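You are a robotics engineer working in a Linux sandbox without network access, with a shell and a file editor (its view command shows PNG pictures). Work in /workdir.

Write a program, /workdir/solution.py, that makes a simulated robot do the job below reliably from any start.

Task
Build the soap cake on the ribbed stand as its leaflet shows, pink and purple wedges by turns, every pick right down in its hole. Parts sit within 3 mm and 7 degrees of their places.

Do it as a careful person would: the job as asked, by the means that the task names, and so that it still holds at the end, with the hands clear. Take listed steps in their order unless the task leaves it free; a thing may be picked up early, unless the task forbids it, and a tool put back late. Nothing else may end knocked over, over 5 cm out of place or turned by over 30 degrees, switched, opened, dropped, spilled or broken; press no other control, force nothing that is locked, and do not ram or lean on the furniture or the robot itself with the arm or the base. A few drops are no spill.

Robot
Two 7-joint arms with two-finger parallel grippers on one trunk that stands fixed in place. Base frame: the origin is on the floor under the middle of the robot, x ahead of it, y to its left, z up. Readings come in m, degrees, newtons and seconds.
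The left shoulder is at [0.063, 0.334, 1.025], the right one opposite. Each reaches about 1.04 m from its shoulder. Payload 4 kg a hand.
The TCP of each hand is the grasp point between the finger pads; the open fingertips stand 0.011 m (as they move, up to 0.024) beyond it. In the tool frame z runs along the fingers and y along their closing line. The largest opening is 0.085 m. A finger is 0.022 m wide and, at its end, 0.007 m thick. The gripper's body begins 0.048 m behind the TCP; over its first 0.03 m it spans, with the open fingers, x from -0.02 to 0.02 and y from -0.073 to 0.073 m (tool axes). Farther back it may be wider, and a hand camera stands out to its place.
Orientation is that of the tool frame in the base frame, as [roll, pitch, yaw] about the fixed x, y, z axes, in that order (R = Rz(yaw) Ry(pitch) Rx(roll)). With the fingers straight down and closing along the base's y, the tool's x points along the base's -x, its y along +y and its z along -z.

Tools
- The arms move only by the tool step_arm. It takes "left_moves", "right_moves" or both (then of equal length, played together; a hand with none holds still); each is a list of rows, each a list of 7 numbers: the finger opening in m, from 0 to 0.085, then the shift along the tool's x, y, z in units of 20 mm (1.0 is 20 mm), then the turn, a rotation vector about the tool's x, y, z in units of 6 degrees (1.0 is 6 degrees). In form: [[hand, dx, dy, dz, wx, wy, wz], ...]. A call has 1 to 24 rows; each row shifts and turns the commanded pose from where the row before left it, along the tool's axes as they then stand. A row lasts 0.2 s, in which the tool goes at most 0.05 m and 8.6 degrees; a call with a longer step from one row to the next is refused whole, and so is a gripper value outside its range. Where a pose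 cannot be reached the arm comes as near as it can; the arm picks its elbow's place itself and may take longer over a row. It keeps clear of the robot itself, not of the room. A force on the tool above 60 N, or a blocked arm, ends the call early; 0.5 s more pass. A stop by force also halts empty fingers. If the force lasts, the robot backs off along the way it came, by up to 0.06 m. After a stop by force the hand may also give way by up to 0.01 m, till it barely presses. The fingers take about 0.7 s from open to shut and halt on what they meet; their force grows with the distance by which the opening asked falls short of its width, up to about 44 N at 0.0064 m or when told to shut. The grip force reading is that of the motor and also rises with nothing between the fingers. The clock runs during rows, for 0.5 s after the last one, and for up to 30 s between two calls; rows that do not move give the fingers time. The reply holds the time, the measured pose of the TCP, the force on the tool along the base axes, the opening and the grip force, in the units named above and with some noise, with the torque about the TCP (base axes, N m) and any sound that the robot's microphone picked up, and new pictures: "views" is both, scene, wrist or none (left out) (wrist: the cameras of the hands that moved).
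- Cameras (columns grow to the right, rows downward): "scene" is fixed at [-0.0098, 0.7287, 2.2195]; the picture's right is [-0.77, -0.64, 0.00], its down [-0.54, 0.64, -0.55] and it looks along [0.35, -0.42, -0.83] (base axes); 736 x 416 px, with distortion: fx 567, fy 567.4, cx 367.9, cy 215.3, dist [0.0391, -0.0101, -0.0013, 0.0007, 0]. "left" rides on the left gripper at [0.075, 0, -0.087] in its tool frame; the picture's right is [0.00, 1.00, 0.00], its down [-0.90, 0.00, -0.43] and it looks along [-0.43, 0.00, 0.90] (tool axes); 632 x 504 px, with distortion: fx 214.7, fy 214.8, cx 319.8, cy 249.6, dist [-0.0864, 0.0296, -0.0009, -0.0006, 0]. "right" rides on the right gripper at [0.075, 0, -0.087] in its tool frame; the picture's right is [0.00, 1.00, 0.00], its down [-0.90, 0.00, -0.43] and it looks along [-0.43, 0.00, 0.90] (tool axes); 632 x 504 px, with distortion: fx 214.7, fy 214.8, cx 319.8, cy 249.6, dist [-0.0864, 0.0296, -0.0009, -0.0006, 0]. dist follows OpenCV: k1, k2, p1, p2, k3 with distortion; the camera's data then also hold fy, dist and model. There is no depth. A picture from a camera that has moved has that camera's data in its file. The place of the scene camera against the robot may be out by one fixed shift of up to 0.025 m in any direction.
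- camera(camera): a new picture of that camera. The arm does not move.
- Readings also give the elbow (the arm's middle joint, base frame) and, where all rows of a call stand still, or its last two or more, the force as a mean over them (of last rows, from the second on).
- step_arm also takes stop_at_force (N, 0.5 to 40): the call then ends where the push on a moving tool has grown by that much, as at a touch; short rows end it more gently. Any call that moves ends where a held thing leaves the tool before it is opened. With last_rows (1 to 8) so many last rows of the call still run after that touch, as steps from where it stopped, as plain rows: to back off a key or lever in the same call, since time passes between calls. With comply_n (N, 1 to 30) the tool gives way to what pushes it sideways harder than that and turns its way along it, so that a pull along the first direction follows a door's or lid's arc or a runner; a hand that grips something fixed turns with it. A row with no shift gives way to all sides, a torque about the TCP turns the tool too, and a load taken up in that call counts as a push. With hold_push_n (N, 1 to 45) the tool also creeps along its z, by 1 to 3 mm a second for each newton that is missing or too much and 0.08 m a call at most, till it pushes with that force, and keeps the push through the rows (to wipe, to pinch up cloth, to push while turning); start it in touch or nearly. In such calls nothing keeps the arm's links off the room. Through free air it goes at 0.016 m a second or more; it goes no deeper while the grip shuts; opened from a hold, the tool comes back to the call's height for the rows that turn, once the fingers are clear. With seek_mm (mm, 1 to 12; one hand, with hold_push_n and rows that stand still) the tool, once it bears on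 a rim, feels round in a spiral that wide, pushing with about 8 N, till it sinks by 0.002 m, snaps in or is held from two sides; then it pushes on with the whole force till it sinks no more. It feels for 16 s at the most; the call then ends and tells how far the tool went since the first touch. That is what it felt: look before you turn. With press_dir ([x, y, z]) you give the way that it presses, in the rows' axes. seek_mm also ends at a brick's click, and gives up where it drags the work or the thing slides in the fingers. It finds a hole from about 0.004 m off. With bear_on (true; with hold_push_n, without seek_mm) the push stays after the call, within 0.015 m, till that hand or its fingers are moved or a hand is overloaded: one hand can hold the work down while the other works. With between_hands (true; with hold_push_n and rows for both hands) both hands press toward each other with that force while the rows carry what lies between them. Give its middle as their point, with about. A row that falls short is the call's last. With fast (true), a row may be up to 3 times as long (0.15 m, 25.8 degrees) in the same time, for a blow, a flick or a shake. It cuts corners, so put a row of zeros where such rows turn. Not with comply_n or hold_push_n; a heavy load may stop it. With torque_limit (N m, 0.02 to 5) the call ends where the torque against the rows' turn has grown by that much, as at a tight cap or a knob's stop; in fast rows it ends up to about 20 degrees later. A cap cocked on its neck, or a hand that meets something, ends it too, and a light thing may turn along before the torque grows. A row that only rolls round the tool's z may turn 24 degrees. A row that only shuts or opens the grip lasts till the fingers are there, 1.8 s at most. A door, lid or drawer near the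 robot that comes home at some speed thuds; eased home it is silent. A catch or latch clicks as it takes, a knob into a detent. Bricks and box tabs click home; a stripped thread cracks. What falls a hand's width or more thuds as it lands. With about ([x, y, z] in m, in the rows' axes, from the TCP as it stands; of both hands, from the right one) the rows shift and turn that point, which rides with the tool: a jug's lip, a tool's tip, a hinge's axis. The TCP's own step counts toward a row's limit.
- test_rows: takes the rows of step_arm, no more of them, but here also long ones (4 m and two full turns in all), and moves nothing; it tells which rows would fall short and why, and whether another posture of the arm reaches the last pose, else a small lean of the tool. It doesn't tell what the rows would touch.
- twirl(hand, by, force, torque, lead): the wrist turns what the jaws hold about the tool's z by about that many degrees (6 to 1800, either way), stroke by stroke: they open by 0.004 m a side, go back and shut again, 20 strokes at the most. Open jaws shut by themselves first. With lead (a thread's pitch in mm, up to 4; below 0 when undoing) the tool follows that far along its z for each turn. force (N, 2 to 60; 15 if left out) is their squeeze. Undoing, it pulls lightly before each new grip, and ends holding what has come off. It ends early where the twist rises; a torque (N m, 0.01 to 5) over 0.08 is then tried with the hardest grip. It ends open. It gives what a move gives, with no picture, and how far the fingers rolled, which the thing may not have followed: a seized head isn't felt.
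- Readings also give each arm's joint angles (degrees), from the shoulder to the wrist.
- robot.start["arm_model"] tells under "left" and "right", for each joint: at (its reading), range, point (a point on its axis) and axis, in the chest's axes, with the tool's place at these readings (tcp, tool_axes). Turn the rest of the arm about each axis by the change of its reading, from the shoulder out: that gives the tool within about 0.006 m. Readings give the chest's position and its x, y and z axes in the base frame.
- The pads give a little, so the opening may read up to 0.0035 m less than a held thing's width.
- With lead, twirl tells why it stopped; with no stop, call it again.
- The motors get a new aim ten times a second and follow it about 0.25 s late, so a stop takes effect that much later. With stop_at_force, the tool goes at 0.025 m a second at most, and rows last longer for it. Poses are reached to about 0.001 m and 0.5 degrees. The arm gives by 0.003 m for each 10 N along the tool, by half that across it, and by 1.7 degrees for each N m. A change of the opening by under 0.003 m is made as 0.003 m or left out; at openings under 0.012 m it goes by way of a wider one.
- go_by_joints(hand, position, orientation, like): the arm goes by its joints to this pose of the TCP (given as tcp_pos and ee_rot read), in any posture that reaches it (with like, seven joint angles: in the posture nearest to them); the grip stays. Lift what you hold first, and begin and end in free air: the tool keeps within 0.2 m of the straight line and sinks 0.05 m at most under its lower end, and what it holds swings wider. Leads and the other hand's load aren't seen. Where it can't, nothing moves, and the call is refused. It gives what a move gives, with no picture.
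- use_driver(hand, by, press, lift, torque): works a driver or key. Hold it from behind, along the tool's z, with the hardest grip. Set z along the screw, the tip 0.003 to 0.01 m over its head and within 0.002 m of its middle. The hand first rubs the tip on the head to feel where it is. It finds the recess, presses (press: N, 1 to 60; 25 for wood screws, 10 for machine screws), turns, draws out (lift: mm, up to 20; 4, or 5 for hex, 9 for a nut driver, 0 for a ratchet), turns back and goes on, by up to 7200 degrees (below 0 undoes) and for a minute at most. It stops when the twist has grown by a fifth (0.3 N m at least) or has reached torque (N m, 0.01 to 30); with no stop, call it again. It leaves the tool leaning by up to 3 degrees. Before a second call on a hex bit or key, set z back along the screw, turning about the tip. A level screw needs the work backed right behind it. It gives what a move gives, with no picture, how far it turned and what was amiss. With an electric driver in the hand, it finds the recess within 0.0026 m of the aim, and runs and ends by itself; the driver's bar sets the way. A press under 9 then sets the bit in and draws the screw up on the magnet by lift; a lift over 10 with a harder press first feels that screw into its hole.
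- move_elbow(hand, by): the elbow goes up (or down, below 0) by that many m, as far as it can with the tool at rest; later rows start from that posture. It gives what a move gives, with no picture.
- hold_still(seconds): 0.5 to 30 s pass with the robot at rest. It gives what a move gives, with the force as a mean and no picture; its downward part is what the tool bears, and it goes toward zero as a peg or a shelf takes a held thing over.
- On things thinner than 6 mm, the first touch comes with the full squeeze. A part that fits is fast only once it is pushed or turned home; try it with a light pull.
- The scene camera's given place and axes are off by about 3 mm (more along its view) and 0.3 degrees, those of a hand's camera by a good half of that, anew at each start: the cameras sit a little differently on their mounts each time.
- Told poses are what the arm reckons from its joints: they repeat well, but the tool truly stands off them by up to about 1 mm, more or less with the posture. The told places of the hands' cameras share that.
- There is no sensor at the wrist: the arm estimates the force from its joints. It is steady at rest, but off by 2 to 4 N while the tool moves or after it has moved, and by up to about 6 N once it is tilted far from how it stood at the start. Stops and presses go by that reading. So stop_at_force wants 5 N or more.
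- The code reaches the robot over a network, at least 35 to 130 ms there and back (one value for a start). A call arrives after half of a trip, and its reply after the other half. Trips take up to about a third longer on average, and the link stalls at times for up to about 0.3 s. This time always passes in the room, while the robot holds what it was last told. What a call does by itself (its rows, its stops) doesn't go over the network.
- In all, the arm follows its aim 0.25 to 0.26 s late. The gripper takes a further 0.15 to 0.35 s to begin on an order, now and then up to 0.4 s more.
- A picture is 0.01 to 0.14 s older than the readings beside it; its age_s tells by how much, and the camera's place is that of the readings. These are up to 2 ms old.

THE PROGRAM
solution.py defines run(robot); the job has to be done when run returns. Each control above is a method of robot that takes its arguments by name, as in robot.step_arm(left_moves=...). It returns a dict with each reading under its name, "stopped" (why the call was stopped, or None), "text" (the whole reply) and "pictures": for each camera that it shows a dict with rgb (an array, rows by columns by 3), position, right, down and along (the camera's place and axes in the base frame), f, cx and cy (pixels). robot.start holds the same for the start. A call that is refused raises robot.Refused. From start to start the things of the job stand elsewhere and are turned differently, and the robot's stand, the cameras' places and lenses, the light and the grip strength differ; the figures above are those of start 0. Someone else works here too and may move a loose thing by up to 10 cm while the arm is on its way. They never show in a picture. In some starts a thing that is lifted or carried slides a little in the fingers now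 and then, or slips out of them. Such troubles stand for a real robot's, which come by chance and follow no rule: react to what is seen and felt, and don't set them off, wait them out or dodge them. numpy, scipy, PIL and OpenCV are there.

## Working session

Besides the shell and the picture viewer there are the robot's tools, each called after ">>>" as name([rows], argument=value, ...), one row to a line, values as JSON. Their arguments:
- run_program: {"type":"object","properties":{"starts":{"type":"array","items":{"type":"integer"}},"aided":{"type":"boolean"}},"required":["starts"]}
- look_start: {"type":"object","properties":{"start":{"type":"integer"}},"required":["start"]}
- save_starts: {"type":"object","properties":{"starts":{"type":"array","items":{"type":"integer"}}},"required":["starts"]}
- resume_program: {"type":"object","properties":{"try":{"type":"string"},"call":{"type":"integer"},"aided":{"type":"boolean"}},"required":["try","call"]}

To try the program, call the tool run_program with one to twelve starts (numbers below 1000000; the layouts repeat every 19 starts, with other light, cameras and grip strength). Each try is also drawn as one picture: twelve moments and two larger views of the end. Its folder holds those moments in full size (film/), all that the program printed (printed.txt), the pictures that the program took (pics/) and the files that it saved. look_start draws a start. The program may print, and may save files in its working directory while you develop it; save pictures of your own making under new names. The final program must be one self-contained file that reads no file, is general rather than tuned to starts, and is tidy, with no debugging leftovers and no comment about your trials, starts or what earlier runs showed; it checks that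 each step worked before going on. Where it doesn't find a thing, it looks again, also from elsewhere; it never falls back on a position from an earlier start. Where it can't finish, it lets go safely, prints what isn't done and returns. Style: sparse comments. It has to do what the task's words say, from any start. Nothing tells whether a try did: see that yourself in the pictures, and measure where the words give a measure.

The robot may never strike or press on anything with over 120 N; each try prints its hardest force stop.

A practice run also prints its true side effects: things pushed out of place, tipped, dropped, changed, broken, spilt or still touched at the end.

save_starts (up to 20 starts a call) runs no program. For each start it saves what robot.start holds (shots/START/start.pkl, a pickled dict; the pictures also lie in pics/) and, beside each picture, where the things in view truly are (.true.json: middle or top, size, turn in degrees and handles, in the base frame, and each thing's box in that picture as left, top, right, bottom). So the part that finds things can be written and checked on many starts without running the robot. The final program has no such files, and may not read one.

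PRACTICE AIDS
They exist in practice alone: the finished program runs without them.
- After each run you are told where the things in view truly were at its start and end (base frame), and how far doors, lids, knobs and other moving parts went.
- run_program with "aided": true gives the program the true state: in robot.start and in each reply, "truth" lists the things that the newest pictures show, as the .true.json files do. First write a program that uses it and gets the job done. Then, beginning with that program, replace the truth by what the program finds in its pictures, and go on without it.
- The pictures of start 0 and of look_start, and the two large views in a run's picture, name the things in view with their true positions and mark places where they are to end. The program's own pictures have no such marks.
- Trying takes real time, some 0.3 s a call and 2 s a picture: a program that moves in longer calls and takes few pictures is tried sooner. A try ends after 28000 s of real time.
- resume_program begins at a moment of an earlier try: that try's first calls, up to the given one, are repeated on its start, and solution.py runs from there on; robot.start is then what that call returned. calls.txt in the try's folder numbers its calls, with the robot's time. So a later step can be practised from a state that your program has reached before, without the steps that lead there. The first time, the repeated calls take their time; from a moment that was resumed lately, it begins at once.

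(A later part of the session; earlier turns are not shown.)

```bash
cd /workdir && cat src/e_plan.py src/f_arm.py
```

```text
# ---------------------------------------------------------------- reach, room and grasps

UPPER_ARM, FOREARM, WRIST_TO_TCP = 0.4208, 0.3143, 0.3095
FULL_STRETCH = 0.722
DOWN = turn(X, 180)
NEVER = 100.0
STAND_OFF = shift(-0.07 * Z)
TUMBLES = (turn(Z, np.arange(0, 360, 20)[:, None, None]) @ turn(Y, np.arange(10, 180, 20)[:, None])
           @ turn(Z, np.arange(0, 360, 20))).reshape(-1, 4, 4)


class Mishap(Exception):
    """A step went wrong. A fresh look at the bench decides what comes next."""


class Reach:
    """The joints of an arm with its elbow up."""

    def __init__(self, shoulder):
        self.shoulder, self.side = shoulder, np.sign(shoulder[1])

    def wrist(self, poses):
        return origin(poses) - WRIST_TO_TCP * poses[..., :3, 2] - self.shoulder

    def joints(self, poses):
        wrist = self.wrist(poses)
        span = np.linalg.norm(wrist, axis=-1)
        elbow = np.arccos(np.clip((span ** 2 - UPPER_ARM ** 2 - FOREARM ** 2) / (2 * UPPER_ARM * FOREARM), -1, 1))
        lift = np.arccos(wrist[..., 2] / span) - np.arctan2(FOREARM * np.sin(elbow), UPPER_ARM + FOREARM * np.cos(elbow))
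        forearm = turn(Z, bearing(wrist)) @ turn(Y, np.degrees(lift + elbow))
        hand = np.swapaxes(forearm, -1, -2) @ poses @ turn(Z, 180)
        return np.stack([-self.side * bearing(wrist), np.degrees(lift), 0 * span, np.degrees(elbow),
                         self.side * bearing(hand[..., :3, 2]), angle(hand[..., :3, 2], Z),
                         self.side * bearing(hand[..., 2, :3] * (-1, 1, 1))], -1)

    def strain(self, poses):
        """Zero for an easy pose, NEVER or more for one out of range."""
        span, joints = np.linalg.norm(self.wrist(poses), axis=-1), abs(self.joints(poses))
        limits = [(span, 0.685, FULL_STRETCH), (-span, -0.38, -0.3), (joints[..., 0], 70, 100), (joints[..., 4], 65, 100),
                  (-joints[..., 5], -32, -14), (joints[..., 5], 100, 113), (joints[..., 6], 125, 162)]
        shares = np.maximum([(value - easy) / (last - easy) for value, easy, last in limits], 0)
        return np.sum(shares ** 2 + NEVER * (shares > 1), 0)

    def eased(self, poses):
        """The poses, leaned about the TCP as far as the arm needs to get there."""
        for _ in range(6):
            wrist = self.wrist(poses)
            excess = np.maximum(np.linalg.norm(wrist, axis=-1) - (FULL_STRETCH - 4 * MM), 0)
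            poses = turned(poses, turn(unit(np.cross(poses[..., :3, 2], wrist)), np.degrees(excess / WRIST_TO_TCP)), origin(poses))
        return poses


def gaps(poses, points, things, limit):
    """For each pose, the distance of the points from the bench and from each of the things near them."""
    world = apply(poses.reshape(-1, 4, 4), points)
    result = [np.minimum(world[..., 2].min(1) - BENCH, limit)]
    for solid, pose in bodies_of(things):
        corners = apply(pose, solid.points)
        low, high = corners.min(0) - limit, corners.max(0) + limit
        rows, columns = np.nonzero(world[..., 2] < high[2])
        near = world[rows, columns]
        keep = np.all((near[:, :2] > low[:2]) & (near[:, :2] < high[:2]), 1)
        if keep.any():
            result.append(np.full(len(world), limit))
            np.minimum.at(result[-1], rows[keep], solid.distance(apply(inverse(pose), near[keep]), limit))
    return np.reshape(result, (-1,) + poses.shape[:-2])


def nearby(things, point, reach):
    return [thing for thing in things if np.linalg.norm((thing.middle - point)[:2]) < reach + thing.kind.body.radius]


def crowding(poses, points, things):
    gap = gaps(poses, points, things, 6 * MM)
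    return np.sum(ramp(gap, 6 * MM, 0) ** 3 * 3 + np.maximum(-gap, 0) / MM * 3, 0)


@lru_cache(maxsize=None)
def grasps(kind, flipped=False):
    """Tool poses in the thing's frame, by way of holding and by spin about its axis, and how poor each way is."""
    if kind.stem:
        top, depths = (18 * MM, [(2, 0), (6, 0.5)]) if kind.hole else (10 * MM, [(-3, 0), (1.5, 0.5)] if flipped else [(2, 0)])
    else:
        top, depths = kind.height, [(57, 0.8), (51, 0.4), (44, 0)] if kind.spins else [(15, 0), (25, 0.4)]
    poses, costs = [], []
    for depth, cost in depths:
        for pitch in np.arange(-60, 61, 7.5):
            side = 1 if pitch >= 0 else -1
            corner = np.array([side * 11 * MM * (1 - abs(pitch) / 45), 0, depth * MM])
            pose = shift(corner) @ turn(Y, pitch) @ DOWN @ shift([-side * 11 * MM, 0, -tip_reach(kind.width)])
            poses.append(shift(top * Z) @ turn(Y, 180) @ pose if flipped else pose)
            costs.append(cost + (pitch / 35) ** 2)
    spins = turn(Z, np.arange(0, 360, 10) if kind.spins else [90, -90])
    poses = shift(kind.body.centre * (1, 1, 0)) @ spins @ np.array(poses)[:, None]
    if not kind.spins:
        return poses.reshape(-1, 1, 4, 4), np.repeat(costs, 2)
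    return poses, np.array(costs)


def wide_for(kind):
    return round(kind.width + 9 * MM, 3)


@lru_cache(maxsize=None)
def working_points(kind):
    """The room that the hand takes while it opens and shuts on this kind."""
    return np.r_[hand_points(wide_for(kind)), hand_points(kind.width)[hand_points(kind.width)[:, 2] > tip_reach(kind.width) - 6 * MM]]


def pose_costs(reaches, poses, kind, things, within=0.16):
    """For each arm, how poor each of the tool poses is."""
    costs = np.array([reach.strain(poses) for reach in reaches]) + NEVER * (poses[..., 2, 2] > -0.4)
    open_to_some = costs.min(0) < NEVER
    if open_to_some.any():
        costs[:, open_to_some] += crowding(poses[open_to_some], working_points(kind), nearby(things, origin(poses).mean((0, 1)), within))
    return costs


def best_poses(reaches, poses, kind, things, extra=0):
    """For each arm and way of holding: the least cost, and the tool pose that has it."""
    costs = pose_costs(reaches, poses, kind, things) + extra
    return costs.min(-1), poses[np.arange(len(poses)), costs.argmin(-1)]


def taking(reaches, thing, things, flipped=False):
    poses, costs = grasps(thing.kind, flipped)
    return best_poses(reaches, thing.pose @ poses, thing.kind, [other for other in things if other is not thing], costs[:, None])


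def putting(reaches, kind, seat, holds, things):
    """As best_poses, for the holds at the seat. A wedge that is out of reach may come down leaning on its inner edge."""
    if kind.spins:
        return best_poses(reaches, seat @ holds, kind, things)
    leans = np.array([0, 2, 4, 6])
    tipped = turned(np.eye(4), turn(Y, -leans), np.array([-27 * MM, 0, 0]))
    return best_poses(reaches, seat @ tipped @ holds, kind, things, 0.7 * leans)


@lru_cache(maxsize=None)
def hands_apart(kind, flipped, given, taken):
    """The spins at which the second way of holding keeps clear of a hand that has the first, unspun."""
    poses = inverse(grasps(kind, flipped)[0][given, 0]) @ grasps(kind)[0][taken]
    points = apply(poses, working_points(kind))
    solids = hand_solids(kind.width) + hand_solids(wide_for(kind))
    return np.min([solid.distance(points, 5 * MM).min(1) for solid in solids], 0) > 3.5 * MM


def meeting(reaches, holds, things):
    """Where a thing can be held by both hands at once, low over the bench: the cost and the thing's pose."""
    places = lattice([0.6], np.arange(-0.2, 0.21, 0.1), [0.93]).reshape(-1, 1, 3)
    poses = (shift(places) @ TUMBLES).reshape(-1, 4, 4)
    costs = 0
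    for reach, hold in zip(reaches, holds):
        tools = poses @ hold
        costs = costs + reach.strain(tools) + reach.strain(tools @ STAND_OFF) + NEVER * (tools[:, 2, 2] > 0.15)
        costs += 2 * (1 + reach.side * tools[:, 1, 2]) ** 2
    best = np.argsort(costs)[:40]
    poses, costs = poses[best], costs[best]
    for hold in holds:
        costs += NEVER * (gaps(poses @ hold, hand_points(OPEN), things, 0.04).min(0) < 0.035)
    return costs.min(), poses[costs.argmin()]


def passing(reaches, thing, seat, things):
    """The best way for one hand to take the thing and the other to seat it: cost, first hand, its grasp, both poses as they meet."""
    kind, holds = thing.kind, grasps(thing.kind)[0]
    puts = putting(reaches, kind, seat, holds, things)[0] + grasps(kind)[1]
    options = []
    for flipped in (False, True):
        takes, tools = taking(reaches, thing, things, flipped)
        costs = takes[:, :, None] + puts[::-1, None]
        options += [(costs[tuple(index)], flipped, *index, tools[tuple(index[:2])]) for index in np.argwhere(costs < NEVER / 2)]
    plans = []
    for cost, flipped, giver, given, taken, tool in sorted(options, key=lambda option: option[0])[:150]:
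        for spin in np.flatnonzero(hands_apart(kind, flipped, given, taken))[::2]:
            pair = grasps(kind, flipped)[0][given, 0], holds[taken, spin]
            strain, pose = meeting([reaches[giver], reaches[1 - giver]], pair, things)
            plans.append((cost + strain, giver, tool, pose @ np.array(pair)))
        if len(plans) > 30:
            break
    return min(plans, key=lambda plan: plan[0], default=(NEVER,))


def free_places(kind, things):
    """Poses at rest on open patches of the bench, by patch and by attitude."""
    spots = lattice(np.arange(0.56, 0.86, 0.015), np.arange(-0.36, 0.37, 0.015), [BENCH + 0.012]).reshape(-1, 3)
    room = np.min([solid.distance(apply(inverse(pose), spots), 0.065) for solid, pose in bodies_of(things)], 0)
    merit, patches = room - 0.03 * np.linalg.norm(spots[:, :2] - (0.62, 0), axis=1), []
    while len(patches) < 10 and np.any(room > kind.body.radius):
        patches.append(spots[np.where(room > kind.body.radius, merit, -1).argmax()])
        room[np.linalg.norm(spots - patches[-1], axis=1) < 0.06] = 0
    if not patches:
        raise Mishap('there is no free place on the bench')
    attitudes = (turn(Z, np.arange(0, 360, 15)) @ turn(X, [[0], [180]])).reshape(-1, 4, 4)
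    return shift(np.array(patches)[:, None] * (1, 1, 0) + (BENCH - lowest(kind, attitudes))[:, None] * Z) @ attitudes


# ---------------------------------------------------------------- moving an arm

ROOM = 18 * MM
TOUCH = 8.0
SEARCH = [(0, 0), (1, 0), (-1, 0), (0, 1), (0, -1), (2, 0), (-2, 0), (1, 1), (-1, -1), (1, -1), (-1, 1), (3, 0), (-3, 0)]


def facing(position, tilt, heading=0.0):
    return shift(position) @ turn(Z, heading) @ turn(Y, -tilt) @ DOWN


def raised(pose, height):
    return shift(height * Z) @ pose


def apart(first, second):
    """The distance between two poses and the angle between them."""
    step = inverse(first) @ second
    return np.linalg.norm(origin(step), axis=-1), np.linalg.norm(rotation_vector(step), axis=-1)


def line(start, goal, stride=0.035, long_way=False):
    """Poses from start to goal, a row apart, with the lean and the heading changing evenly."""
    ends = np.array([start, goal])
    leans = swing(-Z, ends[:, :3, 2])
    lean, heading = rotation_vector(leans), bearing((inverse(leans) @ ends)[:, :3, 0])
    spin = wrap(heading[1] - heading[0])
    spin -= long_way * np.copysign(360, spin)
    sweep = np.hypot(np.linalg.norm(lean[1] - lean[0]), spin)
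    count = int(max(apart(start, goal)[0] / stride, sweep / (200 * stride))) + 1
    shares = np.arange(1, count + 1) / count
    return (shift(origin(start) + np.outer(shares, origin(goal) - origin(start)))
            @ turn(lean[0] + np.outer(shares, lean[1] - lean[0])) @ turn(Z, heading[0] + shares * spin) @ DOWN)


class Arm:
    def __init__(self, robot, name):
        self.robot, self.name = robot, name
        self.side = 1 if name == 'left' else -1
        self.reach = Reach(np.array(robot.start['chest position']) + (0.06, 0.33 * self.side, 0))
        self.rest = facing((0.5, 0.48 * self.side, 0.98), 15)
        self.picture, self.mount, self.tint = robot.start['pictures'][name], MOUNT, None
        self.jaws, self.load = OPEN, None
        self.read(robot.start)

    def read(self, reply):
        self.tool = shift(reply[self.name + '_tcp_pos'])
        self.tool[:3, :3] = Rotation.from_euler('xyz', reply[self.name + '_ee_rot'], degrees=True).as_matrix()
        self.opening = min(reply[self.name + '_gripper_width'], OPEN)
        self.force = np.array(reply[self.name + '_force'])

    def call(self, control, **arguments):
        try:
            reply = control(**arguments)
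        except self.robot.Refused as refusal:
            raise Mishap(f'the {self.name} arm refused a move: {refusal}') from None
        self.read(reply)
        if self.load and not self.holds(self.load.kind):
            name, self.load = self.load.kind.name, None
            raise Mishap(f'the {name} slipped out of the {self.name} hand')
        return reply

    def holds(self, kind):
        return -6 * MM < self.opening - kind.width < 3 * MM

    def follow(self, poses, **options):
        """Runs through the poses, a row each. Only a stop that was asked for is no mishap."""
        for first in range(0, len(poses), 24):
            chain = np.array([self.tool, *poses[first:first + 24]])
            steps = inverse(chain[:-1]) @ chain[1:]
            rows = np.c_[np.full(len(steps), self.jaws), origin(steps) / 0.02, rotation_vector(steps) / 6].round(5)
            reply = self.call(self.robot.step_arm, **{self.name + '_moves': rows.tolist()}, **options)
            if reply['stopped'] and not options:
                raise Mishap(f'the {self.name} arm was stopped: {reply["stopped"]}')
            if reply['stopped']:
                break
        return reply

    def slide(self, goal, stride=0.02):
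        self.follow([*line(self.tool, goal, stride), goal])

    def feel(self, goal, stride):
        """Goes on till something is touched."""
        self.follow([*line(self.tool, goal, stride), goal], stop_at_force=TOUCH)

    def settle(self, goal):
        for _ in range(4):
            miss = origin(self.tool) - origin(goal)
            if np.linalg.norm(miss * (1, 1, 0.3)) < 0.45 * MM and apart(self.tool, goal)[1] < 0.5:
                break
            self.slide(goal)

    def grip(self, opening):
        self.jaws = opening
        self.follow([self.tool])

    def close_on(self, kind, hold):
        self.grip(0.0)
        if not self.holds(kind):
            self.grip(wide_for(kind))
            raise Mishap(f'the fingers did not get hold of the {kind.name}')
        self.load = Thing(kind, hold)

    def insert(self, goal):
        """Lowers the load into its place. Where it lands on a rim, it is lifted and tried a little to the side."""
        kind = self.load.kind
        pitch, slack = (2.5 * MM, 8 * MM) if kind.stem else (1.3 * MM, 2 * MM)
        sides = unit(np.array([np.cross(goal[:3, 1], Z), goal[:3, 1]]))
        landings = []
        for aim in shift(pitch * np.array(SEARCH) @ sides) @ goal:
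            mouth = raised(aim, kind.depth + 4 * MM)
            if landings:
                mouth = raised(aim, max(landings[-1][0], kind.depth) + 3 * MM)
                self.slide(raised(self.tool, mouth[2, 3] - self.tool[2, 3]))
            self.feel(mouth, 4 * MM)
            if self.is_at(mouth):
                self.settle(mouth)
                self.feel(raised(aim, -6 * MM), 1.5 * MM)
            landings.append((self.tool[2, 3] - goal[2, 3], aim))
            if landings[-1][0] < slack or landings[-1][0] < np.median([short for short, _ in landings]) - 0.6 * kind.depth:
                break
        else:
            raise Mishap(f'the {kind.name} does not go into its place')
        for _ in range(4 * kind.stem):
            before = self.tool[2, 3]
            self.slide(raised(self.tool, -3 * MM), 1.5 * MM)
            if before - self.tool[2, 3] < 1.5 * MM:
                break

    def go_by_joints(self, goal):
        self.call(self.robot.go_by_joints, hand=self.name, position=origin(goal).tolist(), like=self.reach.joints(goal).tolist(),
                  orientation=Rotation.from_matrix(goal[:3, :3]).as_euler('xyz', degrees=True).tolist())

    @property
    def points(self):
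        """The hand and what it holds, in the tool frame."""
        if self.load:
            return np.r_[hand_points(self.load.kind.width), apply(self.load.pose, self.load.kind.points)]
        return np.r_[hand_points(round(self.opening, 3)), hand_points(self.jaws)]

    @property
    def shape(self):
        """The hand as things that stand in the other hand's way."""
        return [Thing(Kind('hand', None, solid), self.tool) for solid in hand_solids(round(self.opening, 3))]

    def room(self, poses, things):
        return gaps(poses, self.points, things, ROOM).min(0)

    def travel(self, goal, things):
        """Goes up, across and down, no higher than the things on the way ask for."""
        ends = np.array([self.tool, goal])
        floor = BENCH + 0.11 * (apart(*ends)[0] > 0.2)
        long_way = min((False, True), key=lambda way: np.sum(1 + self.reach.strain(self.reach.eased(line(*ends, long_way=way)))))
        routes = []
        for height in max(ends[:, 2, 3].min(), floor) + np.arange(0, 0.2, 0.015):
            start, end = (raised(pose, max(height - pose[2, 3], 0)) for pose in ends)
            routes.append((self.room(self.reach.eased(line(start, end, 0.015, long_way)), things).min(), start, end))
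            if routes[-1][0] > 0.8 * ROOM:
                break
        _, start, end = max(routes, key=lambda route: route[0])
        legs = [line(self.tool, start), line(start, end, long_way=long_way), line(end, goal)]
        self.follow(self.reach.eased(np.concatenate([[*leg, leg[-1]] for leg in legs])))
        goal = self.reach.eased(goal)
        if not self.is_at(goal):
            self.slide(goal, 0.01)
        if not self.is_at(goal):
            raise Mishap(f'the {self.name} arm did not get where it was sent')

    def is_at(self, goal):
        distance, degrees = apart(self.tool, goal)
        return distance < 3 * MM and degrees < 2

    def way_out(self, pose):
        """The direction nearest to up along which the fingers slide off what is between them."""
        return unit(Z - pose[:3, 1] * pose[2, 1] - 0.01 * pose[:3, 2])

    def let_go(self, kind):
        self.load = None
        self.grip(wide_for(kind))
        self.slide(self.reach.eased(shift(self.way_out(self.tool) * 0.04) @ self.tool), 0.01)

    def park(self, things):
        if not self.is_at(self.rest):
            self.travel(self.rest, things)
            self.go_by_joints(self.rest)

    def view(self):
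        return View(self.picture, self.tool, self.mount, self.opening, self.tint)

    def look(self):
        self.picture = self.follow([self.tool], views='wrist')['pictures'][self.name]
        view = self.view()
        if self.load:
            self.track_load(view)
        return self.past_load(view)

    def track_load(self, view):
        """Notes where the load has slid to. Along the line of sight only a larger change is believed."""
        kind = self.load.kind
        found = match([view], kind, view.tool @ self.load.pose, (4, 0.2, 4, 0.2, 3, 0.2), [],
                      reaches=(12, 9, 6, 4, 3, 2, 2), axes=view.tool[:3, :3])
        sight, slid = unit(found.middle - view.eye), found.middle - apply(view.tool, self.load.middle)
        deeper = slid @ sight
        if found.score > 0.3 and (np.linalg.norm(slid - deeper * sight) > 1.3 * MM or abs(deeper) > 2.5 * MM):
            self.load = Thing(kind, inverse(view.tool) @ found.pose)

    def past_load(self, view):
        """The view with what the hand holds blanked out."""
        return view.without([(solid, view.tool @ pose) for solid, pose in self.load.bodies], 9) if self.load else view

    def vantages(self, goal, points, blockers, things):
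        """The two tool poses above the goal, turned like it, from which the points are best made out."""
        across = np.arange(-0.12, 0.121, 0.03)
        offsets = lattice(across, across, np.arange(0.04, 0.17, 0.03)).reshape(-1, 3)
        poses = self.reach.eased(shift(offsets) @ goal)
        centre = points.mean(0)
        rays = origin(poses @ self.mount) - centre
        fine = (self.reach.strain(poses) < NEVER) & (angle(rays, Z) < 52)
        fine[fine] = self.room(poses[fine], nearby(things, centre, 0.3)) > 0.9 * ROOM
        if fine.sum() < 2:
            raise Mishap(f'the {self.name} hand has no room to look from')
        poses, rays, offsets = poses[fine], rays[fine], offsets[fine]
        camera = self.past_load(self.view()).moved(inverse(self.tool))
        seen = np.array([np.mean(camera.moved(pose).shows(points) & ~hidden(centre + ray, points, blockers, -0.5 * MM))
                         for pose, ray in zip(poses, rays)])
        sharp = (seen / max(seen.max(), 0.01)) ** 2 * (0.15 / np.linalg.norm(rays, axis=1)) ** 2
        sharp *= ramp(angle(-rays, (poses @ self.mount)[:, :3, 2]), 60, 30)
        told = sharp[:, None, None] * (np.eye(3) - unit(rays)[:, :, None] * unit(rays)[:, None]) + 0.02 * np.eye(3)
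        effort = (14 if self.load else 7) * np.linalg.norm(offsets, axis=1) + 0.4 * self.reach.strain(poses)
        doubt = np.trace(inverse(told[:, None] + told), axis1=2, axis2=3) + effort[:, None] + effort
        pair = poses[list(np.unravel_index(doubt.argmin(), doubt.shape))]
        return pair[np.argsort(apart(self.tool, pair)[0])]

    def study(self, goal, points, things):
        views = []
        for pose in self.vantages(goal, points, around(things, points.mean(0)), things):
            self.travel(pose, things)
            views.append(self.look())
        return views
```

```bash
cd /workdir && cat src/h_job.py src/z_debug.py mk.sh lg.sh dev.py t9.py
```

```text
# ---------------------------------------------------------------- the job

SURVEY = [(0.53, 0.48, 0.93, 15), (0.53, 0.28, 0.93, 15), (0.53, 0.09, 0.93, 15),
          (0.72, 0.09, 0.90, 22), (0.72, 0.28, 0.90, 22), (0.72, 0.48, 0.90, 22)]


class Seat:
    """A place in the cake, on the stand or on the thing in another seat."""

    def __init__(self, kind, base=None, offset=None):
        self.kind, self.base, self.thing = kind, base, None
        self.offset = shift(base.kind.height * Z) if base and offset is None else offset

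    @property
    def pose(self):
        return self.base.thing.pose @ self.offset

    def takes(self, pose):
        """Whether a thing at this pose sits right down here."""
        step = inverse(self.pose) @ pose
        if self.kind.stem:
            return np.linalg.norm(step[:2, 3]) < 3 * MM and step[2, 3] < 3 * MM and angle(step[:3, 2], Z) < 6
        square = self.kind.spins or abs(bearing(step[:3, 0])) < 5
        return square and np.linalg.norm(step[:2, 3]) < 3 * MM and step[2, 3] < 1.5 * MM and angle(step[:3, 2], Z) < 2.8


def leaflet(stand):
    """The steps of the leaflet, each a list of seats."""
    cells = [turn(Z, 45 * cell) @ shift(CELL_RADIUS * X) for cell in range(8)]
    pink = [Seat(PINK, stand, cell) for cell in cells[::2]]
    purple = [Seat(PURPLE, stand, cell) for cell in cells[1::2]]
    core = Seat(CORE, stand, np.eye(4))
    green = Seat(GREEN, core)
    return [pink, purple, [Seat(CREAM, seat) for seat in pink], [Seat(RED, seat) for seat in purple],
            [core], [green], [Seat(YELLOW, green)]]


def circle(pose, radius):
    return apply(pose, origin(turn(Z, np.arange(0, 360, 30)) @ shift([radius, 0, 6 * MM])))


def squeezed(kind, pose):
    """A thing's pose in the tool frame once the pads have centred and squared it."""
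    middle = apply(pose, kind.body.centre)
    across = pose[:3, 2] * (1, 0, 1)
    pose = turned(pose, swing(pose[:3, 2], across), middle)
    if not kind.spins:
        pose = turned(pose, swing(pose[:3, 0], Y * pose[1, 0]), middle)
    return shift(-middle * Y) @ pose


def sights(thing):
    """Points that tell a thing's pose: round its body, and along its stem where that is bare."""
    kind = thing.kind
    points = kind.body.centre + 1.05 * (kind.body.points - kind.body.centre)[::max(1, len(kind.body.points) // 14)]
    return apply(thing.pose, np.r_[points, STEM.points[::2]] if kind.stem and thing.pose[2, 2] < 0.95 else points)


def moved_little(thing, found, distance, degrees):
    axes = [2] if thing.kind.spins else [0, 2]
    return (np.linalg.norm(found.middle - thing.middle) < distance
            and angle(thing.pose[:3, axes].T, found.pose[:3, axes].T).max() < degrees)


class Job:
    def __init__(self, robot):
        self.arms = [Arm(robot, 'left'), Arm(robot, 'right')]
        self.reaches = [arm.reach for arm in self.arms]
        self.stand = Seat(STAND)
        self.steps = leaflet(self.stand)
        self.seats = [seat for step in self.steps for seat in step]
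        self.loose, self.others = [], []

    @property
    def built(self):
        return [seat.thing for seat in [self.stand] + self.seats if seat.thing]

    @property
    def things(self):
        return self.built + self.loose + self.others

    def besides(self, thing):
        return [other for other in self.things if other is not thing]

    def partner(self, arm):
        return self.arms[arm is self.arms[0]]

    # -------- looking

    def sweep(self, arm):
        """Pictures of one half of the bench. The first sweep also tells the camera's mount and tint."""
        self.partner(arm).park(self.things)
        arm.jaws, shots = OPEN, []
        for x, y, z, tilt in SURVEY:
            arm.travel(facing((x, y * arm.side, z), tilt), self.things)
            shots.append((arm.look(), arm.picture))
        if arm.tint is None:
            arm.tint = np.median([view.tint for view, _ in shots], 0)
            arm.mount = find_mount([view for view, _ in shots])
        return [View(picture, view.tool, arm.mount, view.opening, arm.tint) for view, picture in shots]

    def survey(self):
        survey = Survey([view for arm in self.arms for view in self.sweep(arm)])
        stand = survey.stand(bodies_of(self.built[1:]))
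        if stand.score < 0.15:
            raise Mishap('the stand is not in sight')
        if self.stand.thing:
            turns = stand.pose @ turn(Z, np.arange(0, 360, 45))
            self.move_cake(turns[apart(self.stand.thing.pose, turns)[1].argmin()])
        else:
            self.stand.thing = stand
        self.loose, self.others = [], survey.boards()
        self.review(survey.views)
        for kind, count in COUNTS.items():
            missing = count - sum(thing.kind is kind for thing in self.built)
            self.loose += survey.find(kind, missing, self.things) if missing else []
        self.others += survey.clutter(self.things)

    def move_cake(self, pose):
        motion = pose @ inverse(self.stand.thing.pose)
        for thing in self.built:
            thing.pose = motion @ thing.pose

    def review(self, views):
        """Empties the seats whose things are no longer seen in them, from the top down."""
        for seat in self.seats[::-1]:
            if seat.thing and not any(upper.thing for upper in self.seats if upper.base is seat):
                found = self.refit(steepest(views, seat.thing.middle, 5), seat.thing, (2, 2, 2, 2, 2, 2))
                if found.score < 0.2 or not moved_little(seat.thing, found, 4 * MM, 6):
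                    seat.thing = None

    def refit(self, views, thing, leeway):
        return match(views, thing.kind, thing.pose, leeway, around(self.besides(thing), thing.middle))

    def refit_base(self, views, seat):
        base = seat.base.thing
        if base.kind is STAND:
            pose, found = fit(views, STAND.marks, base.pose, (3, 3, 0.5, 0.01, 0.01, 1), bodies_of(self.built[1:]))
            if found[:2].max() < 0.25:
                raise Mishap('the stand is not where it was')
            self.move_cake(pose)
        else:
            found = self.refit(views, base, (3, 3, 0.5, 0.3, 0.3, 2))
            if found.score < 0.35:
                raise Mishap(f'the {base.kind.name} is not where it was put')
            base.pose = found.pose

    # -------- taking

    def take(self, arm, thing, goal):
        """Returns False if a close look shows the thing lying otherwise than was planned for."""
        kind, grasp = thing.kind, inverse(thing.pose) @ goal
        self.partner(arm).park(self.things)
        arm.jaws = wide_for(kind)
        sway = 0.3 if abs(thing.pose[2, 2]) > 0.999 else 3
        views = arm.study(goal, sights(thing), self.things)
        found = self.refit(views, thing, (3, 3, 1, sway, sway, 8))
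        if kind.stem or found.score < 0.5:
            other = identify(views, kind, found.middle, self.besides(thing))
            if other and other.score > found.score + 0.05 and not moved_little(found, other, 3 * MM, 15):
                found = other
        if found.score < 0.35:
            raise Mishap(f'the {kind.name} is not where it was')
        as_planned = moved_little(thing, found, 5 * MM, 10)
        thing.pose = found.pose
        if not as_planned:
            return False

        goal = thing.pose @ grasp
        arm.travel(shift(arm.way_out(goal) * (kind.height + 5 * MM)) @ goal, self.things)
        views.append(arm.look())
        if views[-1].shows(sights(thing)).mean() > 0.7:
            self.confirm(views[-1], thing)
        arm.feel(goal, 5 * MM)
        if not arm.is_at(goal):
            arm.slide(shift(arm.way_out(goal) * 0.03) @ arm.tool, 0.01)
            raise Mishap(f'the fingers met something on their way to the {kind.name}')
        views.append(arm.look())
        self.confirm(views[-1], thing)
        thing.pose = self.refit(views, thing, (2, 2, 1, sway, sway, 4)).pose
        arm.settle(thing.pose @ grasp)
        arm.close_on(kind, squeezed(kind, inverse(arm.tool) @ thing.pose))
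        self.loose.remove(thing)
        arm.slide(arm.reach.eased(raised(arm.tool, 0.02)), 5 * MM)
        return True

    def confirm(self, view, thing):
        found = self.refit([view], thing, (4, 4, 0.5, 0.3, 0.3, 4))
        if found.score < 0.2 or not moved_little(thing, found, 3 * MM, 6):
            raise Mishap(f'the {thing.kind.name} has moved')

    def hand_over(self, giver, given, taken):
        taker, kind = self.partner(giver), giver.load.kind
        giver.travel(given, self.things)
        taker.jaws = wide_for(kind)
        taker.travel(taken @ STAND_OFF, self.things + giver.shape)
        taker.feel(taken, 5 * MM)
        taker.settle(taken)
        taker.close_on(kind, squeezed(kind, inverse(taker.tool) @ giver.tool @ giver.load.pose))
        giver.load = None
        giver.grip(wide_for(kind))
        giver.slide(given @ STAND_OFF, 0.01)
        giver.park(self.things + taker.shape)
        return taker

    # -------- putting

    def put(self, arm, seat):
        kind = seat.kind
        holds = turn(Z, np.arange(0, 360, 10) if kind.spins else [0]) @ inverse(arm.load.pose)
        costs, goals = putting([arm.reach], kind, seat.pose, holds[None], self.things)
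        if costs.min() > NEVER / 2:
            raise Mishap(f'the {arm.name} hand cannot bring the {kind.name} to its place')
        lying = inverse(seat.pose) @ goals[0, 0] @ arm.load.pose

        def goal():
            return seat.pose @ lying @ inverse(arm.load.pose)

        views = arm.study(goal(), circle(seat.pose, 0.01 if kind.stem else 0.026), self.things)
        self.refit_base(views, seat)
        heights = kind.depth + np.arange(0.005, 0.1, 0.005)
        clear = gaps(shift(heights[:, None] * Z) @ seat.pose, kind.points, self.built, ROOM).min(0) > 8 * MM
        arm.travel(raised(goal(), heights[clear.argmax()]), self.things)
        self.refit_base(views + [arm.look()], seat)
        arm.settle(arm.reach.eased(raised(goal(), heights[clear.argmax()])))
        arm.insert(goal())
        thing = self.release(arm)
        views = arm.study(raised(arm.tool, -0.04), sights(thing), self.things)
        self.refit_base(views, seat)
        found = self.refit(views, thing, (2, 2, 2, 3, 3, 3))
        if found.score < 0.25:
            raise Mishap(f'the {kind.name} did not stay in its place')
        thing.pose = found.pose
        self.check(seat, thing)

    def release(self, arm):
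        thing = Thing(arm.load.kind, arm.tool @ arm.load.pose)
        self.loose.append(thing)
        arm.let_go(thing.kind)
        return thing

    def check(self, seat, thing):
        if seat.takes(thing.pose):
            self.loose.remove(thing)
            seat.thing = Thing(thing.kind, thing.pose if thing.kind.hole else seat.pose)

    def set_down(self, arm, seat=None):
        """Puts the load on a free patch of the bench; given a seat, so that it can be brought there from that patch."""
        kind = arm.load.kind
        places = free_places(kind, self.things)
        goals = places @ inverse(arm.load.pose)
        costs = pose_costs([arm.reach], goals, kind, self.things, 1.0)[0] + 3 * (places[..., 2, 2] < 0)
        if seat:
            holds, poor = grasps(kind)
            puts = putting(self.reaches, kind, seat.pose, holds, self.things)[0] + poor
            tools = places[:, :, None] @ holds[:, 0]
            takes = [reach.strain(tools) + NEVER * (tools[..., 2, 2] > -0.4) for reach in self.reaches]
            costs += np.minimum(np.min(takes + puts[:, None, None], (0, 3)), NEVER / 2)
        goal = goals[np.unravel_index(costs.argmin(), costs.shape)]
        arm.travel(raised(goal, 0.03), self.things)
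        arm.feel(raised(goal, -6 * MM), 2 * MM)
        self.release(arm)

    # -------- the whole

    def fill(self, seats):
        """Brings one thing nearer to one of the seats, chosen so that the other seats can be filled too."""
        kind = seats[0].kind
        things = [thing for thing in self.loose if thing.kind is kind]
        astray = [thing for thing in things if np.linalg.norm((thing.middle - self.stand.thing.middle)[:2]) < 0.09]
        things = astray or things
        if not things:
            raise Mishap(f'no {kind.name} is in sight')
        takes = [taking(self.reaches, thing, self.things) for thing in things]
        puts = [putting(self.reaches, kind, seat.pose, grasps(kind)[0], self.things)[0] for seat in seats]
        costs = np.array([[take[0] + put for put in puts] for take in takes])
        least = costs.min((2, 3))
        row, column = min(zip(*linear_sum_assignment(np.minimum(least, 20) ** 2)), key=lambda pair: least[pair])
        thing, seat, (take_costs, tools) = things[row], seats[column], takes[row]
        direct, by_bench = least[row, column], take_costs.min() + puts[column].min() + 8
        by_hand = passing(self.reaches, thing, seat.pose, self.things) if direct > 8 else (NEVER,)
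        if min(direct, by_bench, by_hand[0] + 5) > NEVER / 2:
            raise Mishap(f'no hand can bring the {kind.name} to its place')
        if by_hand[0] + 5 < min(direct, by_bench):
            _, hand, tool, meeting_poses = by_hand
            if self.take(self.arms[hand], thing, tool):
                self.put(self.hand_over(self.arms[hand], *meeting_poses), seat)
            return
        chosen = costs[row, column] if direct < by_bench else take_costs
        hand, way = np.unravel_index(chosen.argmin(), chosen.shape)
        if self.take(self.arms[hand], thing, tools[hand, way]):
            (self.put if direct < by_bench else self.set_down)(self.arms[hand], seat)

    def free_hands(self):
        """Draws the hands out of wherever they are, and sets down what they hold."""
        for arm in sorted(self.arms, key=lambda arm: bool(arm.load)):
            if apart(arm.tool, self.partner(arm).tool)[0] < 0.12:
                arm.load = None
                arm.grip(max(arm.opening + 9 * MM, 0.06))
                arm.slide(arm.tool @ STAND_OFF, 0.01)
            elif not arm.is_at(arm.rest):
                arm.slide(arm.reach.eased(shift(arm.way_out(arm.tool) * 0.03) @ arm.tool), 0.01)
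            if arm.load:
                self.set_down(arm)
            arm.park(self.things + self.partner(arm).shape)

    def build(self):
        for arm in self.arms:
            arm.go_by_joints(arm.rest)
        sure, most, tries = False, 0, 0
        while tries < 8:
            try:
                if not sure:
                    self.free_hands()
                    self.survey()
                    sure = True
                todo = [[seat for seat in step if not seat.thing] for step in self.steps]
                if not any(todo):
                    break
                self.fill(next(seats for seats in todo if seats))
            except Mishap as mishap:
                print(mishap)
                sure = False
            most, tries = max(most, len(self.built)), 0 if len(self.built) > most else tries + 1
        self.free_hands()


def run(robot):
    Job(robot).build()


# ---- development hooks
import pickle, time, traceback
np.set_printoptions(precision=2, suppress=True, linewidth=200)
LOG, TXT, STATE = [], open('log.txt', 'w'), dict(n=0, truth=None, tag='')
def note(*a):
    print(f"[{STATE['n']}]", *a, file=TXT, flush=True)
_call = Arm.call
def call(self, control, **arguments):
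    def wrapped(**kw):
        STATE['n'] += 1
        r = control(**kw)
        if r.get('truth'): STATE['truth'] = r['truth']
        n = self.name
        rows = kw.get(n + '_moves', [])
        opts = {k: v for k, v in kw.items() if k not in (n + '_moves', 'like', 'orientation', 'hand', 'position')}
        note(f"   {r['time_s']:.0f}s {n[0]} rows {len(rows)} {opts or ''} at {np.array(r[n + '_tcp_pos']) * 1000} w {r[n + '_gripper_width'] * 1000:.1f} F {r[n + '_force']} T {r[n + '_wrist_torque']} q {np.round(r[n + '_joint angles']).astype(int)}",
             ('STOP ' + str(r['stopped'])[:90]) if r['stopped'] else '')
        known = tuple(k for k in r)
        extra = [l for l in r['text'].split('\n') if l.strip() and not l.startswith(('time_s', 'left_', 'right_', 'chest', 'left joints', 'right joints', 'truth'))]
        extra = [l for l in extra if not l.startswith('stopped')]
        if extra and 'views' not in kw: note('      TEXT', ' | '.join(extra)[:400])
        if 'views' in kw:
            pic = dict(r['pictures'][n]); pic['rgb'] = cv2.imencode('.png', np.asarray(pic['rgb']))[1]
            LOG.append(dict(n=STATE['n'], tag=STATE['tag'], name=n, pic=pic, pos=r[n + '_tcp_pos'], rot=r[n + '_ee_rot'], opening=r[n + '_gripper_width'], mount=self.mount, tint=self.tint,
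                            load=self.load and (self.load.kind.name, self.load.pose), truth=r.get('truth'),
                            things=[(t.kind.name, t.pose.copy()) for t in STATE['job'].things if t.kind.colour]))
        return r
    return _call(self, wrapped, **arguments)
Arm.call = call
def versus(kind, pose):
    c = apply(pose, np.array([0, 0, 0.003]) if kind in (CREAM, RED) else kind.body.centre)
    C = [t for t in STATE['truth'] or [] if kind.name.split()[0] in t['name'] and 'soap' in t['name']]
    if not C: return f'at {c * 1000} tilt {angle(pose[:3, 2], Z):.1f}'
    b = min(C, key=lambda t: np.linalg.norm(c - t['centre']))
    return f"at {c * 1000} err {(c - b['centre']) * 1000} tilt {angle(pose[:3, 2], Z):.1f}/{b.get('tilt')}" + ('' if kind.spins else f" dyaw {wrap(bearing(pose[:3, 0]) - b['yaw']):.1f}")
def hook(cls, name, before=None, after=None):
    f = getattr(cls, name)
    def g(self, *a, **k):
        if before: before(self, *a, **k)
        r = f(self, *a, **k)
        if after: after(self, r, *a, **k)
        return r
    setattr(cls, name, g)
def tag(t): STATE['tag'] = t
hook(Job, '__init__', after=lambda s, r, *a: STATE.update(job=s))
hook(Job, 'survey', lambda s, *a, **k: (tag('survey'), note('SURVEY')), lambda s, r, *a, **k: [note(' found', t.kind.name, f'{t.score:.2f}', versus(t.kind, t.pose)) for t in s.built + s.loose])
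hook(Job, 'take', lambda s, arm, thing, goal, *a: (tag('take'), note('TAKE', thing.kind.name, arm.name, versus(thing.kind, thing.pose), f'hand tilt {angle(goal[:3, 2], -Z):.0f}')))
hook(Job, 'put', lambda s, arm, seat: (tag('put'), note('PUT', seat.kind.name, origin(seat.pose) * 1000)))
hook(Job, 'refit', after=lambda s, r, views, thing, *a: note(' refit', thing.kind.name, len(views), f'{r.score:.2f} moved {(r.middle - thing.middle) * 1000}', versus(r.kind, r.pose)))
hook(Job, 'refit_base', after=lambda s, r, views, seat: note(' base', f'seat {origin(seat.pose) * 1000} yaw {bearing(seat.pose[:3, 0]):.1f}'))
hook(Job, 'check', lambda s, seat, thing: note('CHECK', thing.kind.name, origin(inverse(seat.pose) @ thing.pose) * 1000, f'tilt {angle(thing.pose[:3, 2], Z):.1f}', 'ok' if seat.takes(thing.pose) else 'REJECTED', versus(thing.kind, thing.pose)))
hook(Arm, 'feel', after=lambda s, r, goal, *a: note(' feel off', (origin(s.tool) - origin(goal)) * 1000, f'{apart(s.tool, goal)[1]:.2f}'))
def before_track(s, view): STATE['hold'] = s.load.pose
def after_track(s, r, view):
    old = STATE['hold']
    note(' load', versus(s.load.kind, s.tool @ old), '' if old is s.load.pose else f'SLID {(s.load.middle - apply(old, s.load.kind.body.centre)) * 1000} {rotation_vector(s.load.pose @ inverse(old))} now ' + versus(s.load.kind, s.tool @ s.load.pose))
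hook(Arm, 'track_load', before_track, after_track)
hook(Arm, 'insert', lambda s, goal: STATE.update(n0=STATE['n']), lambda s, r, goal: note('INSERTED calls', STATE['n'] - STATE['n0'], 'off', (origin(s.tool) - origin(goal)) * 1000, 'F', s.force))
hook(Job, 'hand_over', lambda s, *a: (tag('over'), note('HANDOVER')))
hook(Job, 'set_down', lambda s, *a: (tag('down'), note('SETDOWN')))
_init = Mishap.__init__
Mishap.__init__ = lambda s, *a: (note('MISHAP', *a), _init(s, *a))[1]
_run = run
def run(robot):
    try:
        _run(robot)
    except Exception:
        note(traceback.format_exc()); print(traceback.format_exc()[-600:])
    finally:
        pickle.dump(LOG, open('log.pkl', 'wb'))
#!/bin/sh
cd /workdir
if [ "$1" = final ]; then cat src/[a-y]_*.py > solution.py; else cat src/[a-z]_*.py > solution.py; fi
python -m pyflakes solution.py 2>/dev/null; python -c "compile(open('/workdir/solution.py').read(),'s','exec')"; wc -l solution.py
#!/bin/sh
# lg.sh RUN FROM TO : log lines ; lg.sh RUN : events
if [ -z "$2" ]; then grep -E "TAKE|CHECK|MISHAP|SLID|SURVEY|HANDOVER|SETDOWN|INSERTED|Trace" runs/$1/log.txt | cut -c1-${W:-170}
else awk -v a=$2 -v b=$3 '{n=substr($1,2)+0} n>=a&&n<=b' runs/$1/log.txt | sed -E "s/ T \[[^]]*\]//; s/\{'stop_at_force': 8.0\}/FEEL/; s/\{'views': 'wrist'\}/LOOK/; s/ +/ /g; s/STOP stopped in (row [0-9]+) \([a-z ]*\): /STOP \1 /" | cut -c1-${W:-190}; fi
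import glob,pickle,time,sys
for f in sorted(glob.glob('/workdir/src/[a-y]_*.py')): exec(compile(open(f).read(),f,'exec'))
from data import survey,truth
from mont import mont
np.set_printoptions(precision=4,suppress=True,linewidth=170)
def tool_of(read,name):
    T=shift(read[name+'_tcp_pos']); T[:3,:3]=Rotation.from_euler('xyz',read[name+'_ee_rot'],degrees=True).as_matrix(); return T
def views_of(s,cal=True):
    out=[]
    L=survey(s)[2:]
    for name in('left','right'):
        E=[e for e in L if e['name']==name]
        V=[View(e['pic'],tool_of(e['read'],name),MOUNT,0.085) for e in E]
        tint=np.median([v.tint for v in V],0); M=find_mount(V) if cal else MOUNT
        out+=[View(e['pic'],tool_of(e['read'],name),M,0.085,tint) for e in E]
    return out
def draw(view,items,centre=None,half=50,zoom=4,edges=False,gain=True):
    im=view.rgb*(160/np.exp(view.level) if gain else 1)
    im=np.clip(im,0,255).astype(np.uint8)[:,:,::-1]
    if centre is None: o=np.zeros(2); im=cv2.resize(im,None,fx=zoom,fy=zoom,interpolation=cv2.INTER_CUBIC)
    else:
        o=view.project(centre).round()-half
        im=cv2.warpAffine(np.ascontiguousarray(im),np.array([[zoom,0,-(o[0]-.5)*zoom-.5],[0,zoom,-(o[1]-.5)*zoom-.5]]),(2*half*zoom,2*half*zoom),flags=cv2.INTER_CUBIC)
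    im=np.ascontiguousarray(im)
    for marks,pose in items:
        for solid,col in marks:
            P,uv,n=view.outline(solid,pose)
            if not len(P): continue
            for p in (uv-o+.5)*zoom-.5: cv2.circle(im,tuple(np.round(p).astype(int).tolist()),1 if zoom>1 else 0,(255,0,0),-1)
            if edges:
                d,q=view.edges(uv,n,col,3)
                for p,qq in zip((uv+n*d[:,None]-o+.5)*zoom-.5,q):
                    if qq>0.2: cv2.circle(im,tuple(np.round(p).astype(int).tolist()),1,(0,int(255*qq),255-int(255*qq)),-1)
    return im
KINDS={k.name:k for k in [*COUNTS,STAND,BOARD]}
def load_log(run):
    L=pickle.load(open(glob.glob(f'/workdir/runs/{run}/log.pkl')[0],'rb'))
    for e in L:
        e['pic']['rgb']=cv2.imdecode(e['pic']['rgb'],1)
        T=shift(e['pos']); T[:3,:3]=Rotation.from_euler('xyz',e['rot'],degrees=True).as_matrix(); e['tool']=T
    return L
def view_of(e): return View(e['pic'],e['tool'],e['mount'],min(e['opening'],OPEN),e['tint'])
from dev import *
import itertools
from multiprocessing import Pool
def carries(d):
    L=load_log(d);out=[]
    for held,G in itertools.groupby(enumerate(L),lambda e:e[1]['load'] and e[1]['load'][0]):
        if not held: continue
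        G=list(G);ref=L[G[0][0]-1];G=[g[1] for g in G];k=KINDS[held]
        if ref['name']!=G[0]['name']: continue
        cands=[p for n,p in ref['things'] if n==held];pose=min(cands,key=lambda p:np.linalg.norm(origin(p)-origin(ref['tool'])))
        out.append((ref,pose,k,G))
    return out
def true_centre(e,k,p):
    c=apply(p,np.array([0,0,0.003]) if k in(CREAM,RED) else k.body.centre)
    C=[t for t in e['truth'] or [] if k.name.split()[0] in t['name']]
    if not C: return np.full(3,np.nan)
    b=min(C,key=lambda t:np.linalg.norm(c-t['centre']));w=(np.array(b['centre'])-c)/MM
    return w@e['tool'][:3,:3] if np.linalg.norm(w)<40 else np.full(3,np.nan)
def one(d):
    cv2.setNumThreads(1);R=[]
    for ref,pose,k,G in carries(d):
        S=Skin(view_of(ref),k,pose);h=squeezed(k,inverse(ref['tool'])@pose);b0=true_centre(ref,k,pose)
        for e in G:
            (a,b),_=S.track(view_of(e),h)
            R.append((d,e['n'],k.colour,true_centre(e,k,e['tool']@h)-b0,a,b))
    return R
if __name__=='__main__':
    D=[d[5:] for r in sys.argv[1:] for d in sorted(glob.glob(f'runs/{r}*'))]
    with Pool(2) as p: R=sum(p.map(one,D,1),[])
    pickle.dump(R,open('v/track.pkl','wb'))
    for c in('pink','purple','cream','red','ivory','green','yellow'):
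        A=[r for r in R if r[2]==c and not np.linalg.norm(r[3])>2.2]
        a=np.array([r[4][1] for r in A]);m=np.array([r[4][0] for r in A])
        print(c,len(A),'merit',np.percentile(m,[0,10,50]).round(2),'mean',a.mean(0).round(2),'std',a.std(0).round(2),'max',abs(a).max(0))
    for r in R:
        if np.linalg.norm(r[3])>2.2 or r[5][0]>r[4][0]+0.02 or np.linalg.norm(r[4][1][:3])>1.5: print(r[0][4:],r[1],r[2],'true',r[3].round(1),'| %.2f'%r[4][0],r[4][1].round(1),'| %.2f'%r[5][0],r[5][1].round(1))
```

View /workdir/start0/pics/000_scene.png

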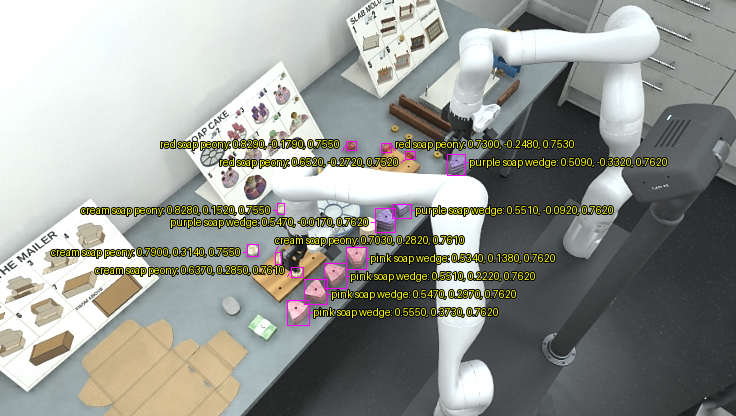

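```bash
cd /workdir && ls runs && ls runs/010* | head -30 && ls v | head -80
```

```text
002_start1
003_start0
004_start0
005_start0
006_start0
007_start1
007_start10
007_start2
007_start3
007_start4
007_start5
007_start6
007_start7
007_start8
007_start9
008_start0
008_start11
008_start12
008_start13
008_start14
008_start15
008_start16
008_start17
008_start18
009_start2
010_start0
011_start1
011_start11
011_start13
011_start17
011_start2
011_start4
calls.txt
film
film.png
log.pkl
log.txt
pics
printed.txt
solution.py
a.png
b.png
c.png
found.pkl
m.png
m2.png
sc0.png
sc1.png
sc2.png
sc3.png
track.pkl
truth.txt
```

```bash
cd /workdir && export OMP_NUM_THREADS=1 OPENBLAS_NUM_THREADS=1; cat slides.py; python slides.py 010 011 2>&1 | cut -c1-200 | head -60
```

```text
from dev import *
import itertools
for run in sys.argv[1:]:
  for d in sorted(glob.glob(f'runs/{run}*')):
    L=load_log(d[5:]);n=0;out=[]
    for held,G in itertools.groupby(L,lambda e:e['load'] and e['load'][0]):
        if not held: continue
        G=list(G);k=KINDS[held];n+=1;rows=[];h=G[0]['load'][1]
        for e in G:
            p=e['tool']@h;c=apply(p,np.array([0,0,0.003]) if k in(CREAM,RED) else k.body.centre)
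            C=[t for t in e['truth'] or [] if held.split()[0] in t['name']]
            if not C: continue
            b=min(C,key=lambda t:np.linalg.norm(c-t['centre']))
            w=(np.array(b['centre'])-c)/MM
            rows.append((e['n'],w@e['tool'][:3,:3],b.get('tilt'),angle(p[:3,2],Z),w[2]))
        if any(np.linalg.norm(r[1])>2.2 and np.linalg.norm(r[1])<60 or abs(r[2]-r[3])>3.5 for r in rows):
            out.append(f'  {held[:9]} ht{angle(G[0]["tool"][:3,2],-Z):.0f} '+' '.join(f'{r[0]}:{r[1].round(0).astype(int)}t{r[2]}/{r[3]:.0f}' for r in rows))
    print(d,n,'carries');print('\n'.join(out))
runs/010_start0 19 carries
  pink wedg ht3 116:[3 0 1]t3/3 118:[4 0 1]t1/0 122:[ 4 -1  1]t1/0
  cream peo ht24 416:[0 0 0]t3/3 418:[-2  1  4]t0/0 424:[-1  0  4]t1/1
  red peony ht16 574:[-1 -1  2]t5/1 576:[-1 -1  1]t5/1 582:[0 0 2]t5/1
  red peony ht37 652:[-1  0  1]t4/1 654:[-1  0  1]t5/1 660:[-1  0  1]t5/1
runs/011_start1 11 carries
  purple we ht7 288:[ 1  1 -1]t5/0 290:[ 1  1 -1]t5/0 292:[ 1  1 -1]t11/6
  purple we ht8 398:[-1  0 -1]t4/0 400:[-1  0 -1]t5/0 402:[-1  0 -1]t4/1
runs/011_start11 20 carries
  purple we ht18 371:[-1  0  1]t14/13 373:[-1  0  0]t5/0 375:[-1  0  1]t5/0
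runs/011_start13 15 carries
  purple we ht7 344:[1 1 0]t6/0 346:[2 1 0]t8/3 348:[1 0 0]t9/3
  purple we ht8 537:[ 2  0 -1]t5/0 539:[ 2  0 -2]t5/0 541:[ 2  1 -1]t10/5
  purple we ht7 652:[ 1  0 -1]t5/0 654:[ 2  0 -1]t5/0 656:[ 1  0 -1]t10/5
  purple we ht7 772:[ 2  0 -1]t5/0 774:[ 2  0 -1]t5/0 776:[ 2  0 -1]t9/5
  purple we ht7 885:[ 2  0 -2]t5/0 887:[ 1  0 -2]t5/0 889:[ 2  0 -2]t9/5
runs/011_start17 7 carries
  pink wedg ht15 97:[ 1 -1  0]t0/0 99:[1 0 0]t0/0 101:[-4  0  0]t5/4
  pink wedg ht30 124:[ 2  0 -2]t4/4 126:[ 2  1 -1]t14/14 128:[ 2  0 -1]t4/4
  purple we ht8 207:[-2 -1 19]t1/0
runs/011_start2 24 carries
  pink wedg ht9 44:[ 0  0 -2]t10/9 46:[ 0  0 -3]t0/0 48:[ 0  0 -2]t1/0
  pink wedg ht8 71:[ 0 -1 -2]t0/1 73:[ 0  1 -2]t0/0 75:[ 0  0 -1]t1/0
  pink wedg ht15 143:[ 0  0 -2]t0/0 145:[-1  0  1]t4/0 147:[-1  0  1]t12/8
  pink wedg ht15 203:[ 1 -1 -2]t6/0 205:[6 0 0]t6/0 207:[7 0 0]t10/5
  pink wedg ht15 261:[ 2 -1 -2]t6/0 263:[ 2  0 -3]t6/0 265:[ 1  0 -3]t7/0
  pink wedg ht30 294:[-3  0 -3]t4/4 296:[-3  1 -3]t19/19 298:[-3  1 -3]t5/5
  purple we ht0 323:[1 0 0]t5/0 325:[ 2  0 -1]t8/9 327:[1 1 0]t1/5
  cream peo ht23 656:[2 1 1]t1/1 658:[2 0 0]t6/6 660:[2 0 0]t1/1
runs/011_start4 22 carries
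  pink wedg ht7 41:[ 1  0 -2]t0/0 43:[ 0  0 -2]t0/0 45:[ 1  0 -3]t0/0
  pink wedg ht15 100:[ 1 -1 -3]t0/0 102:[ 1  0 -2]t0/0 104:[ 1  0 -2]t0/0
  purple we ht0 188:[ 0  0 -2]t0/0 190:[ 0  0 -2]t0/0 192:[ 0  0 -2]t0/0
  purple we ht15 214:[ 0  1 -2]t1/0 216:[ 0  0 -2]t1/0 218:[ 0  1 -2]t4/4
  purple we ht11 289:[ 2  0 -2]t8/4 291:[ 1  0 -1]t5/0 293:[ 2  0 -2]t9/4
  purple we ht11 424:[ 2  0 -2]t8/4 426:[ 1  1 -2]t5/0 428:[ 1  0 -2]t9/4
  purple we ht8 530:[ 1  1 -1]t0/0 532:[ 1  0 -2]t4/3 534:[ 0  0 -2]t2/1
  cream peo ht15 620:[ 0 -1 -2]t0/0 622:[ 0  0 -2]t0/0 624:[-1  0 -2]t0/0
```

```bash
cd /workdir && grep -h MISHAP runs/010*/log.txt runs/011*/log.txt | sed 's/^\[[0-9]*\] //' | cut -c1-110 | sort | uniq -c | sort -rn; grep -n "green soap is not" runs/011*/log.txt | cut -c1-100
```

```text
     29 MISHAP the stand is not in sight
     10 MISHAP the purple wedge did not stay in its place
      4 MISHAP no hand can bring the pink wedge to its place
      3 MISHAP the purple wedge does not go into its place
      3 MISHAP the fluted green soap is not where it was put
      3 MISHAP the fingers met something on their way to the pink wedge
      2 MISHAP the pink wedge did not stay in its place
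      1 MISHAP the right arm did not get where it was sent
      1 MISHAP the purple wedge slipped out of the right hand
      1 MISHAP the pink wedge slipped out of the left hand
      1 MISHAP the left arm did not get where it was sent
runs/011_start11/log.txt:1210:[740] MISHAP the fluted green soap is not where it was put
runs/011_start2/log.txt:1456:[886] MISHAP the fluted green soap is not where it was put
runs/011_start4/log.txt:1490:[909] MISHAP the fluted green soap is not where it was put
```

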